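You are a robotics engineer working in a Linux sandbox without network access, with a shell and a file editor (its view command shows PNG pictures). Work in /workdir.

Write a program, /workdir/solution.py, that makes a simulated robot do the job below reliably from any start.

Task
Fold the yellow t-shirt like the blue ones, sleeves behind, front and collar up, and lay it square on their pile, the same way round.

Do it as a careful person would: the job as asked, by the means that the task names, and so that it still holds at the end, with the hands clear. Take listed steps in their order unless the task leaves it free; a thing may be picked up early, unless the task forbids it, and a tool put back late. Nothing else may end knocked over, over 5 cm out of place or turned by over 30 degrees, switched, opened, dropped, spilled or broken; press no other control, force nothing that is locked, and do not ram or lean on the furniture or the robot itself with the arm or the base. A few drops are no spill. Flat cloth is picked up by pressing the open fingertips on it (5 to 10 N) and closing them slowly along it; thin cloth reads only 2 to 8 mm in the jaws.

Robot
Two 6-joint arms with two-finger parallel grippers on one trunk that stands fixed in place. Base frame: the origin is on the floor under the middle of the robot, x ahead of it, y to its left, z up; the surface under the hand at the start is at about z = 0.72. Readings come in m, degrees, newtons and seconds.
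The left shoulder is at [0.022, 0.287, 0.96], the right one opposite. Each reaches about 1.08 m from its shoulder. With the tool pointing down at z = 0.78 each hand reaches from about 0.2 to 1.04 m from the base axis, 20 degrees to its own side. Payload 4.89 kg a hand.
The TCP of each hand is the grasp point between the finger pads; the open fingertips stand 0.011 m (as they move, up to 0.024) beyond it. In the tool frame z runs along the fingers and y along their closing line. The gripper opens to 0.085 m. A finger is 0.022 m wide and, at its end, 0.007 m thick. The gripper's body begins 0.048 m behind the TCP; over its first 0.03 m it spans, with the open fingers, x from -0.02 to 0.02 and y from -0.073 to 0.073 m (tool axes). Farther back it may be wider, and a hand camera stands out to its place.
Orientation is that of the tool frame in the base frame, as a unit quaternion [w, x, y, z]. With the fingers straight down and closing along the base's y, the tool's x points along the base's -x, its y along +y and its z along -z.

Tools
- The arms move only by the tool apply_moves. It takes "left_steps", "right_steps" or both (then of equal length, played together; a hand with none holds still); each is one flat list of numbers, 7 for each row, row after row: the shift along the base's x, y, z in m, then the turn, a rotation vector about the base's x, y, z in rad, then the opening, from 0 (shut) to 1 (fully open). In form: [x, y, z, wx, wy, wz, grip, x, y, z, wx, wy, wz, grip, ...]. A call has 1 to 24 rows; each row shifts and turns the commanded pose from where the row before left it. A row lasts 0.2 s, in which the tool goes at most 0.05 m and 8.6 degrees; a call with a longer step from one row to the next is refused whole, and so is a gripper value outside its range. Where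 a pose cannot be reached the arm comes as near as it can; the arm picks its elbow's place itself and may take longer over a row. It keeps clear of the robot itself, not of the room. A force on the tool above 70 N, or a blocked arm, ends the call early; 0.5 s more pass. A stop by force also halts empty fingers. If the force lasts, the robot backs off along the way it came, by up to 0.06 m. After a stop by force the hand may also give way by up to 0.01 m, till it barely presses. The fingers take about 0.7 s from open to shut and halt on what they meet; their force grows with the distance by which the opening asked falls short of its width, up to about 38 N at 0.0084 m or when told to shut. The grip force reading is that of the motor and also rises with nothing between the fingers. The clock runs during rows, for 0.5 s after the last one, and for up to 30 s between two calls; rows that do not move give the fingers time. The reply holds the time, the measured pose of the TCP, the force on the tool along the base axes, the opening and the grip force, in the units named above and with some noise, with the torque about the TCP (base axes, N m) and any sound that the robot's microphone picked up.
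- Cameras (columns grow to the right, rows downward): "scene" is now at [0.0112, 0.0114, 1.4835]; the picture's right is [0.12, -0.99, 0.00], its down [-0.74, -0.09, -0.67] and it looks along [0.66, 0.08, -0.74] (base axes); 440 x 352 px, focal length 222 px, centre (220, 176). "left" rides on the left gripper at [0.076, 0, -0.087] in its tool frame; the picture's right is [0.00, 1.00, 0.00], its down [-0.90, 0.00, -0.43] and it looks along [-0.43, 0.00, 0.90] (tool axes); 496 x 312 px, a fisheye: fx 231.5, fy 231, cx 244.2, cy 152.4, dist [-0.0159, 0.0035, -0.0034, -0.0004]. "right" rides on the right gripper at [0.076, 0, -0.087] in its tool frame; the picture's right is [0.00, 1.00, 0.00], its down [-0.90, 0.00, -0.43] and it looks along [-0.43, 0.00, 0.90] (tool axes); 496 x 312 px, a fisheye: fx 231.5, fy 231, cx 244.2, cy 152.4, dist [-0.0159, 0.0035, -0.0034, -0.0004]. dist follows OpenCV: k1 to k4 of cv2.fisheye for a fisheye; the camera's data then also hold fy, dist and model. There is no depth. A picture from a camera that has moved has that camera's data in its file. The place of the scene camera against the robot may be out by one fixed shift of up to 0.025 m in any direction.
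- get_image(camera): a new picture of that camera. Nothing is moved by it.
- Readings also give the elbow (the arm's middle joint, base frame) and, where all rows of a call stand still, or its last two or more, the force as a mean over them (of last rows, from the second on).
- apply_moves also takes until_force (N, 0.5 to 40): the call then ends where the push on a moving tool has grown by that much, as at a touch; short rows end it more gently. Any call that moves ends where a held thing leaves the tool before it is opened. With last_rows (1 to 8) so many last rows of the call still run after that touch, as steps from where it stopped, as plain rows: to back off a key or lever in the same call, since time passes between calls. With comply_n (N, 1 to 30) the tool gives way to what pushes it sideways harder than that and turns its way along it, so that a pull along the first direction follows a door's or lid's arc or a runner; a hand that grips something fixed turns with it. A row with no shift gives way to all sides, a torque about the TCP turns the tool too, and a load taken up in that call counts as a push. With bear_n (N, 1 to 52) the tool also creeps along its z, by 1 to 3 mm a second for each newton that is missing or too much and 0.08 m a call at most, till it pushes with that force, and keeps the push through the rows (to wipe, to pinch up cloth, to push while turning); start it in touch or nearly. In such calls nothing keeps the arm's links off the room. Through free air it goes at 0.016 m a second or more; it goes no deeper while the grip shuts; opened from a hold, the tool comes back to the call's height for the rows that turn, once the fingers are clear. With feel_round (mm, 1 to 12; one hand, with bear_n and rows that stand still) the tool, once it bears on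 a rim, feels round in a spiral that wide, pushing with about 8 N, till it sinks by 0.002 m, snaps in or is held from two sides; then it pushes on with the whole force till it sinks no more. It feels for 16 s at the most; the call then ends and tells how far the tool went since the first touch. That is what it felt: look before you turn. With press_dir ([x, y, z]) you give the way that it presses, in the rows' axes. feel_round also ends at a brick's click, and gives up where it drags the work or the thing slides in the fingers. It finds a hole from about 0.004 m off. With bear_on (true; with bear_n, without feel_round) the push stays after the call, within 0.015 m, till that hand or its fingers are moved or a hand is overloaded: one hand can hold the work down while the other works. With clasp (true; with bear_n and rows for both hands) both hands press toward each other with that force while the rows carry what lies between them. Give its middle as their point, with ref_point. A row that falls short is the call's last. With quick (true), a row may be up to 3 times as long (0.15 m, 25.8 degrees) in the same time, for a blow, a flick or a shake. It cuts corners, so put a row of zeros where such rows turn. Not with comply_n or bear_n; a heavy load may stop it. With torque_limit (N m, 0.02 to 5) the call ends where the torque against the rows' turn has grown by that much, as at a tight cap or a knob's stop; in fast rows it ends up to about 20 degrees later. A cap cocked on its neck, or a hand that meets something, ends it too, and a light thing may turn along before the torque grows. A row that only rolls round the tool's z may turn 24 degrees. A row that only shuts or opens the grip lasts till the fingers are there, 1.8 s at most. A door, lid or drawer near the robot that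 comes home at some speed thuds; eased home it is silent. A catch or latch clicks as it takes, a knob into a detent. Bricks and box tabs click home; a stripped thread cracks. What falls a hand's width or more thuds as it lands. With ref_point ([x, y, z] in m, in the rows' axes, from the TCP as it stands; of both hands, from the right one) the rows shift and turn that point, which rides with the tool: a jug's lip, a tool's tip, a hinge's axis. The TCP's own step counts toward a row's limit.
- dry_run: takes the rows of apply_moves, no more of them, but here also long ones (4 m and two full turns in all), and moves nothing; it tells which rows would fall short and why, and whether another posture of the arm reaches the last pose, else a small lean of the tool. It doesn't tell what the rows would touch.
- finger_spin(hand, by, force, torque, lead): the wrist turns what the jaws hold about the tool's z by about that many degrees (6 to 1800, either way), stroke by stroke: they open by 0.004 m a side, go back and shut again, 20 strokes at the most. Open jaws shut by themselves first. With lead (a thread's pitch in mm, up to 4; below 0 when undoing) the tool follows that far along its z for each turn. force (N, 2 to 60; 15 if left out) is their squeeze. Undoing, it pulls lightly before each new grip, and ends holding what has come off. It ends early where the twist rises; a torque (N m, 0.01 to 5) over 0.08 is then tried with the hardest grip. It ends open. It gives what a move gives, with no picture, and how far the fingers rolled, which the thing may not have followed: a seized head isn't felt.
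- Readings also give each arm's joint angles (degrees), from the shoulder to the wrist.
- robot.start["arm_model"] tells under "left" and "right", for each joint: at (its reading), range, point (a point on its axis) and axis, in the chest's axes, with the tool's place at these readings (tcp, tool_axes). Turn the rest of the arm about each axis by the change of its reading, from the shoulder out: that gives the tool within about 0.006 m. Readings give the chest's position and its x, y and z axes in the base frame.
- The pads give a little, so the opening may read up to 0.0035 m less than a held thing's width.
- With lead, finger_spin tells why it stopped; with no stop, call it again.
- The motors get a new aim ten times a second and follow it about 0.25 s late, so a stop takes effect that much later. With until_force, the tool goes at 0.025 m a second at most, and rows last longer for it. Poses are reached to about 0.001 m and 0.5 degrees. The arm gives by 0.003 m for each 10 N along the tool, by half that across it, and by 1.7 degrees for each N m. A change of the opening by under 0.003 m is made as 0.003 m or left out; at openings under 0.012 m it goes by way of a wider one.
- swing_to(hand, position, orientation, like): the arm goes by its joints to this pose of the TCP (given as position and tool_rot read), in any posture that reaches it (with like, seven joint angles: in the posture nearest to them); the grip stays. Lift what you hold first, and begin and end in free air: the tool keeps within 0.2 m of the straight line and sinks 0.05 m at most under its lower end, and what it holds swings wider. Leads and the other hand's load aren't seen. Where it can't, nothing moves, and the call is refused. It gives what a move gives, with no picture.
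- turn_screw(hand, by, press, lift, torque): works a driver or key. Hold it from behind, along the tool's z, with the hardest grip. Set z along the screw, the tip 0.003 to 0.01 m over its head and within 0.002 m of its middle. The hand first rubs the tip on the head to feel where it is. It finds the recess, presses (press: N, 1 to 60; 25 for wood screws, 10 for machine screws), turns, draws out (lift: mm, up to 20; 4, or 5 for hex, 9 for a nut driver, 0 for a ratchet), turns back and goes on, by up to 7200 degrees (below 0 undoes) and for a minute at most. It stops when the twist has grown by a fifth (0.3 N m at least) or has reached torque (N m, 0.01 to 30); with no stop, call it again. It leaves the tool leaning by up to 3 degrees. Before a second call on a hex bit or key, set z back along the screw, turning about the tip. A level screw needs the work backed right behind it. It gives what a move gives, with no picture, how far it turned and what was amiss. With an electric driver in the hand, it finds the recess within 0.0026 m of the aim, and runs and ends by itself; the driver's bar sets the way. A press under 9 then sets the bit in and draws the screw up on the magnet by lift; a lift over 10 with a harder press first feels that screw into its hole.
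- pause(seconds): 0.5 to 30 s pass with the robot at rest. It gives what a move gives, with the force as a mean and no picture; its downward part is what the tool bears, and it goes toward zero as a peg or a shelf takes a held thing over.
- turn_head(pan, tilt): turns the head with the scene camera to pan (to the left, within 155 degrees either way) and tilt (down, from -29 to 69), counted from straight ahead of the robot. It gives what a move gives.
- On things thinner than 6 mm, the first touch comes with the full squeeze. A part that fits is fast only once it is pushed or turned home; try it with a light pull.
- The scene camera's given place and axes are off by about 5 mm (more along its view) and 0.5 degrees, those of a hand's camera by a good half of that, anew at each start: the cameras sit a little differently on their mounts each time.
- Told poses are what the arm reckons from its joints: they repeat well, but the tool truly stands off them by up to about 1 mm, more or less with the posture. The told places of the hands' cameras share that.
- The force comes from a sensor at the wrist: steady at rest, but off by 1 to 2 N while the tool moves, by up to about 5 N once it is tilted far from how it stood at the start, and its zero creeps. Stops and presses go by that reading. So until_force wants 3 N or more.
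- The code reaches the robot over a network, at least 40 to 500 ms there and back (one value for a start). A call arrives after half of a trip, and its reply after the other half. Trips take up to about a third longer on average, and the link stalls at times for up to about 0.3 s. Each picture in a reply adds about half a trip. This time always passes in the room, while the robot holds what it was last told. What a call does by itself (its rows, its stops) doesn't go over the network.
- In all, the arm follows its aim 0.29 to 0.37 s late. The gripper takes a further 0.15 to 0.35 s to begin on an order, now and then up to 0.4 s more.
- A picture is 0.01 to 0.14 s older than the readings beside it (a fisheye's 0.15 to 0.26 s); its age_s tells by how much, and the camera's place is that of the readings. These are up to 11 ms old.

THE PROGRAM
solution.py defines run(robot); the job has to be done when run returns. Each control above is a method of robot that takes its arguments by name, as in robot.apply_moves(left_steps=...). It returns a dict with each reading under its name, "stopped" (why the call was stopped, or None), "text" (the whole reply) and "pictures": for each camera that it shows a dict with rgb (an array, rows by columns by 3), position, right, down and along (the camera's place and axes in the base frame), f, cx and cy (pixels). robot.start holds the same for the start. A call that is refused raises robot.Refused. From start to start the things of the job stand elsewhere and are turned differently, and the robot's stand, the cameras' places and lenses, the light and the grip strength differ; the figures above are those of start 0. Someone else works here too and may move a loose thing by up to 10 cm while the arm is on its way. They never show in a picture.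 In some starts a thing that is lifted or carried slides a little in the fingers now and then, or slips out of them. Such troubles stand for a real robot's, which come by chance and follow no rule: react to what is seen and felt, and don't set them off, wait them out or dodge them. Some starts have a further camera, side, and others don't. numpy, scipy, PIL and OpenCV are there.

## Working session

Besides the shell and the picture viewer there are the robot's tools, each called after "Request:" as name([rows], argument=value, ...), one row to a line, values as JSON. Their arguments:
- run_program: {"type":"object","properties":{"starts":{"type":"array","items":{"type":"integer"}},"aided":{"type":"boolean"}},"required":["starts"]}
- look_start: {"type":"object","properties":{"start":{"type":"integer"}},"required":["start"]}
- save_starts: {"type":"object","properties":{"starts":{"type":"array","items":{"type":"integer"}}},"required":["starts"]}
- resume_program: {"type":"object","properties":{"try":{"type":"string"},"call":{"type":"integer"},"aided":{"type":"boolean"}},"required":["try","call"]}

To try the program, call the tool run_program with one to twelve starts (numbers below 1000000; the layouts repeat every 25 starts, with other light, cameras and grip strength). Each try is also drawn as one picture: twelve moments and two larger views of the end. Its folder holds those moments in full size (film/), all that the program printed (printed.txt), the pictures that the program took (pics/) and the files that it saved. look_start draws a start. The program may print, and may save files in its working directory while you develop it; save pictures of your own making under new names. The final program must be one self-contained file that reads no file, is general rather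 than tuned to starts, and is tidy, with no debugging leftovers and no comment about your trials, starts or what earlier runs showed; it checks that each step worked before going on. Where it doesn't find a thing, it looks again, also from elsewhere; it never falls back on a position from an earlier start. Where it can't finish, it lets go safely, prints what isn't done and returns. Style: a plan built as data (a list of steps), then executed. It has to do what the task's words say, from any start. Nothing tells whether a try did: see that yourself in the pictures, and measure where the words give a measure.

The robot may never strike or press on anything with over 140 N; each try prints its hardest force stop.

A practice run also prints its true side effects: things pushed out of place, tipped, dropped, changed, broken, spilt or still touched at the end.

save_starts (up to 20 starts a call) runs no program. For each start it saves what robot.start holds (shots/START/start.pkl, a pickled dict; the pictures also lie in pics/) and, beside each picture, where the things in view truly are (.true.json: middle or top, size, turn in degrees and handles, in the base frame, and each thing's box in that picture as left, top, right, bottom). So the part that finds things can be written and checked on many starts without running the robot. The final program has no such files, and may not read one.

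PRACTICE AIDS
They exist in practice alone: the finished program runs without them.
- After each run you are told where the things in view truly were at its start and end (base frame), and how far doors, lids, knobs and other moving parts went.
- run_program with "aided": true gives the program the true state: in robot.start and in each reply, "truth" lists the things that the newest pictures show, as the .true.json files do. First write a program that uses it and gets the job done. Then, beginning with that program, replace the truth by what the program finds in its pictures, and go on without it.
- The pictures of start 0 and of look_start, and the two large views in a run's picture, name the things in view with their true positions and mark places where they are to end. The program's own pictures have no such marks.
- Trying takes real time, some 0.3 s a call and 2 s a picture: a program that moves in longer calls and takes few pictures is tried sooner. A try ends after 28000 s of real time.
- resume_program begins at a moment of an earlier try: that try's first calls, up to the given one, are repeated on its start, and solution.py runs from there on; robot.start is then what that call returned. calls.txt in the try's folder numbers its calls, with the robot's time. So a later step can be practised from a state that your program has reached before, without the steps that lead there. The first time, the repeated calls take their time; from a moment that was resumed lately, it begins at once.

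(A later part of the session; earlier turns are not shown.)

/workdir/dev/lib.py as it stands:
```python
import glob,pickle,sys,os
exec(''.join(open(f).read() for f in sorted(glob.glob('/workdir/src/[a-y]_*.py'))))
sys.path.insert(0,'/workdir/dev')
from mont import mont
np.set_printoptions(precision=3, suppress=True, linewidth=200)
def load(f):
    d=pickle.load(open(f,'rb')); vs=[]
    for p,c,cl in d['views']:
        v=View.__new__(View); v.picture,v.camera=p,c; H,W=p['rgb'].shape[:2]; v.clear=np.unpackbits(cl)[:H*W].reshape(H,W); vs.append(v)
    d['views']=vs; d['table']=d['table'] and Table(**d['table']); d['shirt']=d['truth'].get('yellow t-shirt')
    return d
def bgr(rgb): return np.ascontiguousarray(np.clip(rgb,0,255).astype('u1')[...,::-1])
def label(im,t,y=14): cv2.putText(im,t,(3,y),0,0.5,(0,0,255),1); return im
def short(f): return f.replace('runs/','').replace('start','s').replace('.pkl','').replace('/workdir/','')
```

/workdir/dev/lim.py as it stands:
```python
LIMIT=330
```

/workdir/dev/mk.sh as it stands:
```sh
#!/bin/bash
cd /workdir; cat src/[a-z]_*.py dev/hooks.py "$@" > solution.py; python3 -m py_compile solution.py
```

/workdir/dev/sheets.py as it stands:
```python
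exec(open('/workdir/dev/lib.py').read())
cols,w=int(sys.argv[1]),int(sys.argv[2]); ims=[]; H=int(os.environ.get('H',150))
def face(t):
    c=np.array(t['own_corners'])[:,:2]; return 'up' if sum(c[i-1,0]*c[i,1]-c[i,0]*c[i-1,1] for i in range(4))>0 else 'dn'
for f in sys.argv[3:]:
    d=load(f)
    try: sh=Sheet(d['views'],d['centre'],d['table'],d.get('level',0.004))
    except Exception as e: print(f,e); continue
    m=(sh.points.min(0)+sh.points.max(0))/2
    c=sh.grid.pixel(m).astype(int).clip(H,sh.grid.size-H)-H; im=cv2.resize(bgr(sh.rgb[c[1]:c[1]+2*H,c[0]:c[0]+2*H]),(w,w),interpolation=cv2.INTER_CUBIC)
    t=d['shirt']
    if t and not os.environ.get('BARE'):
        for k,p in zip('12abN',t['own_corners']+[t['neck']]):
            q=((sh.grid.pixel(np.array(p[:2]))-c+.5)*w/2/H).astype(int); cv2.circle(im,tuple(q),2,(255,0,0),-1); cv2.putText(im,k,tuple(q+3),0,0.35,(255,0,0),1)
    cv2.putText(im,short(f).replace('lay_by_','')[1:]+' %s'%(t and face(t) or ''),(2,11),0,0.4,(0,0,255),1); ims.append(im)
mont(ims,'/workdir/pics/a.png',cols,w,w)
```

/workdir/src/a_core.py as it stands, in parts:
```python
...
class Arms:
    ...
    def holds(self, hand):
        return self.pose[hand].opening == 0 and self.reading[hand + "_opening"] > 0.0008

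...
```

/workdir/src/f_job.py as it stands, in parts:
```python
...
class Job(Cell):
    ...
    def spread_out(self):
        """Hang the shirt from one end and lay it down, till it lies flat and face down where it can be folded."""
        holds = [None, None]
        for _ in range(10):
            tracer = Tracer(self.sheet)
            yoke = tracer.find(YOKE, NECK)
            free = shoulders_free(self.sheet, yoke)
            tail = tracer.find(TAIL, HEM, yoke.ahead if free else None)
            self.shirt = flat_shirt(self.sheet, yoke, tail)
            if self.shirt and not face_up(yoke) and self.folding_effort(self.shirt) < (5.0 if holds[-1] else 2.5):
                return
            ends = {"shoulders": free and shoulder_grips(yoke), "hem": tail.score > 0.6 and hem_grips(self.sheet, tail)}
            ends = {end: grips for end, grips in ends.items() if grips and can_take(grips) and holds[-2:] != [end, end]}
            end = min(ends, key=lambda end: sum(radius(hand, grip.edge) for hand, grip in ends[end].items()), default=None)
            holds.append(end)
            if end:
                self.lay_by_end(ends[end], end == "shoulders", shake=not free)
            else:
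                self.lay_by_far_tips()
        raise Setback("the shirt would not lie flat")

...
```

View /workdir/pics/a.png

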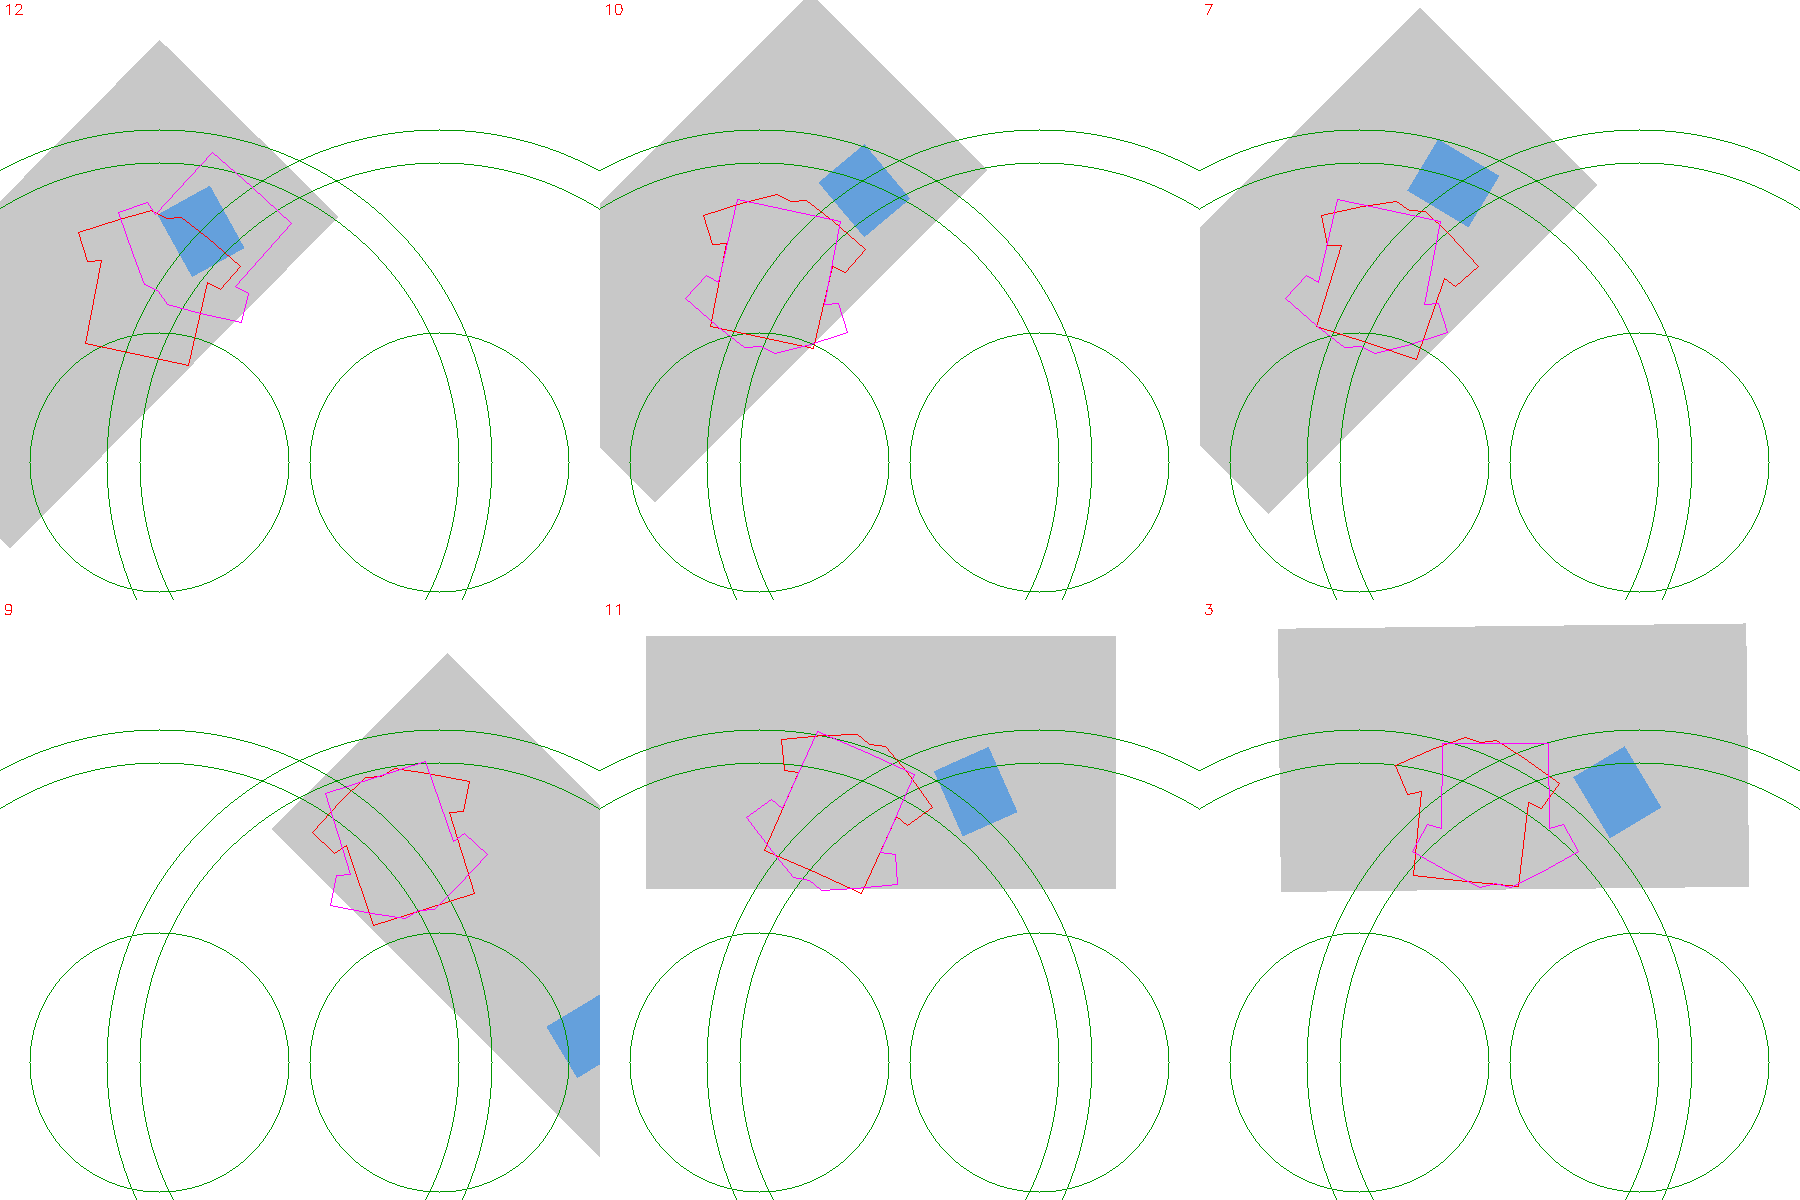

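```bash
cd /workdir && python3 - <<'EOF'
def sub(p,a,b,n=1):
    s=open(p).read(); assert s.count(a)>=1,(p,a); open(p,'w').write(s.replace(a,b))
sub('src/f_job.py','< (5.0 if holds[-1] else 2.5)','< (6.5 if holds[-1] else 2.5)')
EOF
dev/mk.sh dev/lim.py; (timeout 550 python3 dev/mock.py 0 3 7 9 11 2>&1 | tail -40 > /tmp/m1.txt & timeout 550 python3 dev/mock.py 1 21 2 4 2>&1 | tail -40 >/tmp/m2.txt; wait; cat /tmp/m1.txt /tmp/m2.txt)
```

```text
== start 0
The yellow shirt lies folded on the pile.
t 196 calls 91
cpu 9
== start 3
The yellow shirt lies folded on the pile.
t 212 calls 99
cpu 9
== start 7
The yellow shirt lies folded on the pile.
t 202 calls 91
cpu 8
== start 9
The yellow shirt lies folded on the pile.
t 275 calls 117
cpu 10
== start 11
The yellow shirt lies folded on the pile.
t 216 calls 99
cpu 9
== start 1
The yellow shirt lies folded on the pile.
t 196 calls 91
cpu 10
== start 21
The yellow shirt lies folded on the pile.
t 203 calls 92
cpu 9
== start 2
The yellow shirt lies folded on the pile.
t 217 calls 99
cpu 10
== start 4
The yellow shirt lies folded on the pile.
t 195 calls 91
cpu 7
```

Request:
run_program(starts=[0,1,2,3,4,5,6,8,9,10,13,14], aided=true)

```text
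start 0: the program ran to its end; ended at 202 s after 98 calls; force stops 0; side effects: none; picture: runs/024_start0/film.png
truly, at the start (base frame, m): yellow t-shirt middle [0.673, -0.036, 0.745], its own corners (two of the hem, then the upper outer ends) [[0.608, -0.018, 0.722], [0.665, -0.06, 0.747], [0.674, 0.047, 0.721], [0.631, -0.104, 0.721]], the middle of its top edge [0.761, 0.014, 0.721], 21% lying open; folded blue t-shirt middle [0.777, -0.357, 0.751], turned -111.0 degrees; folded blue t-shirt middle [0.775, -0.349, 0.73], turned -114.0 degrees
truly, at the end (base frame, m): yellow t-shirt middle [0.771, -0.342, 0.772], its own corners (two of the hem, then the upper outer ends) [[0.908, -0.308, 0.761], [0.858, -0.4, 0.772], [0.801, -0.307, 0.777], [0.77, -0.402, 0.771]], the middle of its top edge [0.877, -0.385, 0.774], 28% lying open; folded blue t-shirt middle [0.777, -0.357, 0.751], turned -111.0 degrees; folded blue t-shirt middle [0.775, -0.349, 0.73], turned -114.0 degrees
The yellow shirt lies folded on the pile.
t 202 calls 98

start 1: the program ran to its end; ended at 332 s after 155 calls; force stops 0; side effects: child tee is still touched; picture: runs/024_start1/film.png
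truly, at the start (base frame, m): yellow t-shirt middle [0.612, 0.037, 0.745], its own corners (two of the hem, then the upper outer ends) [[0.546, 0.026, 0.722], [0.614, 0.012, 0.747], [0.579, 0.114, 0.721], [0.602, -0.042, 0.721]], the middle of its top edge [0.672, 0.119, 0.721], 21% lying open; folded blue t-shirt middle [0.639, -0.362, 0.751], turned -115.0 degrees; folded blue t-shirt middle [0.637, -0.353, 0.73], turned -118.0 degrees
truly, at the end (base frame, m): yellow t-shirt middle [0.775, 0.011, 0.734], its own corners (two of the hem, then the upper outer ends) [[0.86, -0.029, 0.766], [0.835, 0.117, 0.758], [0.758, 0.03, 0.739], [0.778, -0.048, 0.734]], the middle of its top edge [0.88, 0.016, 0.722], 27% lying open; folded blue t-shirt middle [0.637, -0.353, 0.73], turned -118.0 degrees; folded blue t-shirt middle [0.639, -0.362, 0.751], turned -115.0 degrees
Could not turn the shirt front up: the shirt is not folded neatly: something sticks out.
time limit
t 332 calls 155

start 2: the program ran to its end; ended at 331 s after 148 calls; force stops 0; side effects: none; picture: runs/024_start2/film.png
truly, at the start (base frame, m): yellow t-shirt middle [0.614, -0.133, 0.745], its own corners (two of the hem, then the upper outer ends) [[0.549, -0.151, 0.722], [0.619, -0.157, 0.747], [0.572, -0.061, 0.721], [0.612, -0.213, 0.721]], the middle of its top edge [0.664, -0.045, 0.721], 20% lying open; folded blue t-shirt middle [0.597, -0.465, 0.751], turned -105.0 degrees; folded blue t-shirt middle [0.595, -0.463, 0.73], turned -108.0 degrees
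truly, at the end (base frame, m): yellow t-shirt middle [0.701, 0.008, 0.724], its own corners (two of the hem, then the upper outer ends) [[0.483, -0.163, 0.735], [0.477, 0.132, 0.726], [0.788, 0.244, 0.733], [0.801, -0.156, 0.721]], the middle of its top edge [0.884, 0.021, 0.723], 89% lying open
Could not turn the shirt front up: the shirt is not folded neatly: its collar does not show in the middle.
time limit
t 331 calls 148

start 3: the program ran to its end; ended at 333 s after 140 calls; force stops 0; side effects: child tee is still touched; picture: runs/024_start3/film.png
truly, at the start (base frame, m): yellow t-shirt middle [0.8, -0.09, 0.745], its own corners (two of the hem, then the upper outer ends) [[0.735, -0.106, 0.722], [0.805, -0.114, 0.747], [0.761, -0.016, 0.721], [0.797, -0.17, 0.721]], the middle of its top edge [0.853, -0.003, 0.721], 21% lying open; folded blue t-shirt middle [0.873, -0.352, 0.751], turned -59.0 degrees; folded blue t-shirt middle [0.868, -0.353, 0.73], turned -62.0 degrees
truly, at the end (base frame, m): yellow t-shirt middle [0.556, 0.096, 1.011], its own corners (two of the hem, then the upper outer ends) [[0.561, -0.173, 1.08], [0.569, 0.014, 0.869], [0.547, 0.31, 1.009], [0.551, 0.041, 0.853]], the middle of its top edge [0.527, 0.262, 0.991], 22% lying open
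Could not turn the shirt front up: the shirt is not folded neatly: its collar does not show in the middle.
time limit
t 333 calls 140

start 4: the program ran to its end; ended at 333 s after 153 calls; force stops 1, the hardest at 70 N; side effects: child tee is still touched; picture: runs/024_start4/film.png
truly, at the start (base frame, m): yellow t-shirt middle [0.742, -0.175, 0.745], its own corners (two of the hem, then the upper outer ends) [[0.675, -0.163, 0.722], [0.736, -0.199, 0.747], [0.735, -0.091, 0.721], [0.706, -0.246, 0.721]], the middle of its top edge [0.825, -0.117, 0.721], 21% lying open; folded blue t-shirt middle [0.691, -0.478, 0.751], turned -88.0 degrees; folded blue t-shirt middle [0.689, -0.475, 0.73], turned -91.0 degrees
truly, at the end (base frame, m): yellow t-shirt middle [0.457, 0.025, 0.979], its own corners (two of the hem, then the upper outer ends) [[0.46, -0.094, 0.755], [0.427, 0.183, 0.76], [0.487, 0.211, 1.059], [0.452, -0.184, 1.054]], the middle of its top edge [0.498, 0.012, 1.112], 15% lying open
Could not spread the shirt out: the right hand did not get where it was sent.
Could not turn the shirt front up: the shirt is not folded neatly: its size is off, its collar does not show in the middle.
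time limit
t 333 calls 153

start 5: the program ran to its end; ended at 199 s after 98 calls; force stops 0; side effects: none; picture: runs/024_start5/film.png
truly, at the start (base frame, m): yellow t-shirt middle [0.736, -0.136, 0.745], its own corners (two of the hem, then the upper outer ends) [[0.669, -0.132, 0.722], [0.732, -0.161, 0.747], [0.721, -0.054, 0.721], [0.707, -0.211, 0.721]], the middle of its top edge [0.813, -0.071, 0.721], 21% lying open; folded blue t-shirt middle [0.783, -0.517, 0.751], turned -64.0 degrees; folded blue t-shirt middle [0.78, -0.518, 0.73], turned -66.0 degrees
truly, at the end (base frame, m): yellow t-shirt middle [0.766, -0.509, 0.773], its own corners (two of the hem, then the upper outer ends) [[0.826, -0.373, 0.745], [0.869, -0.536, 0.765], [0.827, -0.509, 0.77], [0.798, -0.51, 0.776]], the middle of its top edge [0.87, -0.46, 0.763], 29% lying open; folded blue t-shirt middle [0.783, -0.518, 0.751], turned -64.0 degrees; folded blue t-shirt middle [0.78, -0.518, 0.73], turned -66.0 degrees
The yellow shirt lies folded on the pile.
t 199 calls 98

start 6: the program ran to its end; ended at 209 s after 98 calls; force stops 0; side effects: none; picture: runs/024_start6/film.png
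truly, at the start (base frame, m): yellow t-shirt middle [0.749, -0.184, 0.745], its own corners (two of the hem, then the upper outer ends) [[0.686, -0.207, 0.722], [0.756, -0.208, 0.747], [0.702, -0.115, 0.721], [0.753, -0.264, 0.721]], the middle of its top edge [0.792, -0.092, 0.721], 21% lying open; folded blue t-shirt middle [0.752, -0.49, 0.751], turned -108.0 degrees; folded blue t-shirt middle [0.75, -0.485, 0.73], turned -110.0 degrees
truly, at the end (base frame, m): yellow t-shirt middle [0.749, -0.472, 0.773], its own corners (two of the hem, then the upper outer ends) [[0.885, -0.453, 0.773], [0.855, -0.536, 0.776], [0.772, -0.471, 0.775], [0.793, -0.469, 0.766]], the middle of its top edge [0.841, -0.517, 0.776], 30% lying open; folded blue t-shirt middle [0.752, -0.49, 0.751], turned -108.0 degrees; folded blue t-shirt middle [0.75, -0.485, 0.73], turned -110.0 degrees
The yellow shirt lies folded on the pile.
t 208 calls 98

start 8: the program ran to its end; ended at 324 s after 140 calls; force stops 1, the hardest at 73 N; side effects: child tee is still touched; picture: runs/024_start8/film.png
truly, at the start (base frame, m): yellow t-shirt middle [0.715, -0.007, 0.745], its own corners (two of the hem, then the upper outer ends) [[0.648, 0.001, 0.722], [0.71, -0.032, 0.747], [0.704, 0.075, 0.721], [0.683, -0.081, 0.721]], the middle of its top edge [0.795, 0.054, 0.721], 20% lying open; folded blue t-shirt middle [0.79, -0.296, 0.751], turned -64.0 degrees; folded blue t-shirt middle [0.786, -0.296, 0.73], turned -67.0 degrees
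truly, at the end (base frame, m): yellow t-shirt middle [0.764, 0.107, 0.728], its own corners (two of the hem, then the upper outer ends) [[0.558, 0.089, 0.737], [0.55, 0.181, 0.737], [0.836, 0.152, 0.743], [0.842, 0.109, 0.762]], the middle of its top edge [0.959, 0.094, 0.722], 50% lying open; folded blue t-shirt middle [0.786, -0.296, 0.73], turned -67.0 degrees; folded blue t-shirt middle [0.79, -0.296, 0.751], turned -64.0 degrees
Could not turn the shirt front up: the shirt is not folded neatly: its size is off, something sticks out.
Could not fold the hem up: the left hand did not get where it was sent.
^^^^^^^^
                for share in (0.8, 0.6, 0.4, 0.3, 0.0)))
                ^^^^^^^^^^^^^^^^^^^^^^^^^^^^^^^^^^^^^^^^
  File "solution.py", line 334, in move
    raise Setback(f"the {lost[0]} hand did not get where it was sent")
<run_path>.Setback: the left hand did not get where it was sent

During handling of the above exception, another exception occurred:

Traceback (most recent call last):
  File "solution.py", line 1711, in run
    try: (globals().get('experiment') or _run)(spy)
         ~~~~~~~~~~~~~~~~~~~~~~~~~~~~~~~~~~~~~^^^^^
  File "solution.py", line 1622, in run
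    job.release_all()
    ~~~~~~~~~~~~~~~^^
  File "solution.py", line 1026, in release_all
    arms.move(*before)
    ~~~~~~~~~^^^^^^^^^
  File "solution.py", line 334, in move
    raise Setback(f"the {lost[0]} hand did not get where it was sent")
<run_path>.Setback: the left hand did not get where it was sent

t 324 calls 140

start 9: the program ran to its end; ended at 333 s after 117 calls; force stops 0; side effects: none; picture: runs/024_start9/film.png
truly, at the start (base frame, m): yellow t-shirt middle [0.36, -0.562, 0.745], its own corners (two of the hem, then the upper outer ends) [[0.313, -0.514, 0.722], [0.341, -0.578, 0.747], [0.403, -0.491, 0.721], [0.289, -0.599, 0.721]], the middle of its top edge [0.461, -0.564, 0.721], 21% lying open
truly, at the end (base frame, m): yellow t-shirt middle [0.694, -0.293, 0.723], its own corners (two of the hem, then the upper outer ends) [[0.854, -0.092, 0.738], [0.949, -0.367, 0.733], [0.637, -0.503, 0.747], [0.542, -0.114, 0.691]], the middle of its top edge [0.504, -0.349, 0.722], 93% lying open
time limit
t 332 calls 117

start 10: the program ran to its end; ended at 335 s after 132 calls; force stops 0; side effects: none; picture: runs/024_start10/film.png
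truly, at the start (base frame, m): yellow t-shirt middle [0.612, 0.397, 0.745], its own corners (two of the hem, then the upper outer ends) [[0.573, 0.342, 0.722], [0.631, 0.381, 0.747], [0.534, 0.427, 0.721], [0.661, 0.334, 0.721]], the middle of its top edge [0.595, 0.497, 0.721], 21% lying open
truly, at the end (base frame, m): yellow t-shirt middle [0.646, 0.358, 0.725], its own corners (two of the hem, then the upper outer ends) [[0.47, 0.53, 0.722], [0.409, 0.246, 0.708], [0.707, 0.196, 0.721], [0.762, 0.53, 0.721]], the middle of its top edge [0.844, 0.325, 0.727], 88% lying open; folded blue t-shirt middle [0.881, 0.104, 0.73], turned -52.0 degrees; folded blue t-shirt middle [0.885, 0.103, 0.751], turned -51.0 degrees
Could not turn the shirt front up: the shirt is not folded neatly: its collar does not show in the middle.
time limit
t 335 calls 132

start 13: the program ran to its end; ended at 330 s after 148 calls; force stops 0; side effects: child tee is still touched; picture: runs/024_start13/film.png
truly, at the start (base frame, m): yellow t-shirt middle [0.69, -0.151, 0.745], its own corners (two of the hem, then the upper outer ends) [[0.624, -0.136, 0.722], [0.682, -0.175, 0.747], [0.688, -0.068, 0.721], [0.65, -0.221, 0.721]], the middle of its top edge [0.776, -0.098, 0.721], 21% lying open; folded blue t-shirt middle [0.716, -0.639, 0.751], turned -60.0 degrees; folded blue t-shirt middle [0.711, -0.641, 0.73], turned -62.0 degrees
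truly, at the end (base frame, m): yellow t-shirt middle [0.486, -0.17, 1.005], its own corners (two of the hem, then the upper outer ends) [[0.488, -0.354, 1.093], [0.56, -0.126, 0.961], [0.523, 0.045, 1.075], [0.462, -0.35, 1.067]], the middle of its top edge [0.559, -0.155, 0.949], 33% lying open
Could not turn the shirt front up: the cloth slipped out of the fingers.
time limit
t 330 calls 148

start 14: the program ran to its end; ended at 332 s after 150 calls; force stops 0; side effects: wash table is still touched; child tee is still touched; picture: runs/024_start14/film.png
truly, at the start (base frame, m): yellow t-shirt middle [0.742, -0.153, 0.745], its own corners (two of the hem, then the upper outer ends) [[0.675, -0.146, 0.722], [0.737, -0.178, 0.747], [0.73, -0.071, 0.721], [0.71, -0.227, 0.721]], the middle of its top edge [0.821, -0.091, 0.721], 21% lying open; folded blue t-shirt middle [0.735, -0.449, 0.751], turned -68.0 degrees; folded blue t-shirt middle [0.733, -0.446, 0.73], turned -70.0 degrees
truly, at the end (base frame, m): yellow t-shirt middle [0.727, 0.014, 0.725], its own corners (two of the hem, then the upper outer ends) [[0.489, -0.131, 0.722], [0.549, 0.157, 0.728], [0.844, 0.198, 0.723], [0.793, -0.182, 0.721]], the middle of its top edge [0.91, 0.014, 0.722], 85% lying open; folded blue t-shirt middle [0.733, -0.446, 0.73], turned -70.0 degrees; folded blue t-shirt middle [0.735, -0.449, 0.751], turned -68.0 degrees
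Could not see that it lies square: the shirt is not folded neatly: something sticks out.
Could not spread the shirt out: the right hand did not get where it was sent.
time limit
t 332 calls 150
```

```bash
cd /workdir; for n in 0 1 2 3 4 5 6 8 9 10 13 14; do echo "s$n: $(ls runs/024_start$n | grep '^v' | sed 's/.pkl//; s/lay_by_//; s/^v//' | tr '\n' ' ')"; done; rm -f pics/a.png; H=125 python3 dev/sheets.py 6 316 $(for n in 0 5 6; do ls runs/024_start$n/v*.pkl | tail -10 | head -6; done) $(ls runs/024_start1/v*.pkl | sed -n '4,9p')  $(ls runs/024_start2/v*.pkl | sed -n '5,10p')
```

```text
s0: 01_far_tips 02_far_tips 03_far_tips 04_end 05_fold_flap 06_fold_flap 07_fold_flap 08_fold_flap 09_fold_hem 10_turn_over 11_line_up 12_check_stack 
s1: 01_far_tips 02_far_tips 03_far_tips 04_end 05_fold_flap 06_fold_flap 07_fold_flap 08_fold_flap 09_fold_hem 10_turn_over 11_refind_shirt 12_far_tips 13_far_tips 14_far_tips 15_end 16_fold_flap 17_fold_flap 18_fold_flap 19_fold_flap 
s2: 01_far_tips 02_far_tips 03_far_tips 04_end 05_end 06_end 07_fold_flap 08_fold_flap 09_fold_flap 10_fold_flap 11_fold_hem 12_turn_over 13_refind_shirt 14_far_tips 15_far_tips 16_far_tips 17_end 
s3: 01_far_tips 02_far_tips 03_far_tips 04_end 05_fold_flap 06_fold_flap 07_fold_flap 08_fold_flap 09_fold_hem 10_turn_over 11_refind_shirt 12_far_tips 13_far_tips 14_far_tips 15_far_tips 16_far_tips 17_far_tips 
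s4: 01_far_tips 02_far_tips 03_far_tips 04_end 05_end 06_refind_shirt 07_end 08_fold_flap 09_fold_flap 10_fold_flap 11_fold_flap 12_fold_hem 13_turn_over 14_refind_shirt 15_far_tips 16_far_tips 17_far_tips 18_end 
s5: 01_far_tips 02_far_tips 03_far_tips 04_end 05_fold_flap 06_fold_flap 07_fold_flap 08_fold_flap 09_fold_hem 10_turn_over 11_line_up 12_check_stack 
s6: 01_far_tips 02_far_tips 03_far_tips 04_end 05_fold_flap 06_fold_flap 07_fold_flap 08_fold_flap 09_fold_hem 10_turn_over 11_line_up 12_check_stack 
s8: 01_far_tips 02_far_tips 03_far_tips 04_end 05_fold_flap 06_fold_flap 07_fold_hem 08_turn_over 09_refind_shirt 10_far_tips 11_far_tips 12_far_tips 13_end 14_fold_flap 15_fold_flap 16_fold_flap 17_fold_flap 
s9: 01_far_tips 02_far_tips 03_far_tips 04_end 05_end 06_far_tips 07_far_tips 08_end 09_far_tips 10_far_tips 11_end 12_end 
s10: 01_far_tips 02_far_tips 03_far_tips 04_end 05_end 06_fold_flap 07_fold_flap 08_fold_flap 09_fold_flap 10_fold_hem 11_turn_over 12_refind_shirt 13_far_tips 14_far_tips 15_far_tips 16_end 
s13: 01_far_tips 02_far_tips 03_far_tips 04_end 05_end 06_far_tips 07_far_tips 08_end 09_end 10_fold_flap 11_fold_flap 12_fold_flap 13_fold_flap 14_fold_hem 15_refind_shirt 16_far_tips 17_far_tips 
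s14: 01_far_tips 02_far_tips 03_far_tips 04_end 05_end 06_fold_flap 07_fold_flap 08_fold_flap 09_fold_flap 10_fold_hem 11_turn_over 12_line_up 13_check_stack 14_refind_shirt 15_far_tips 16_far_tips 17_far_tips 18_end 
```

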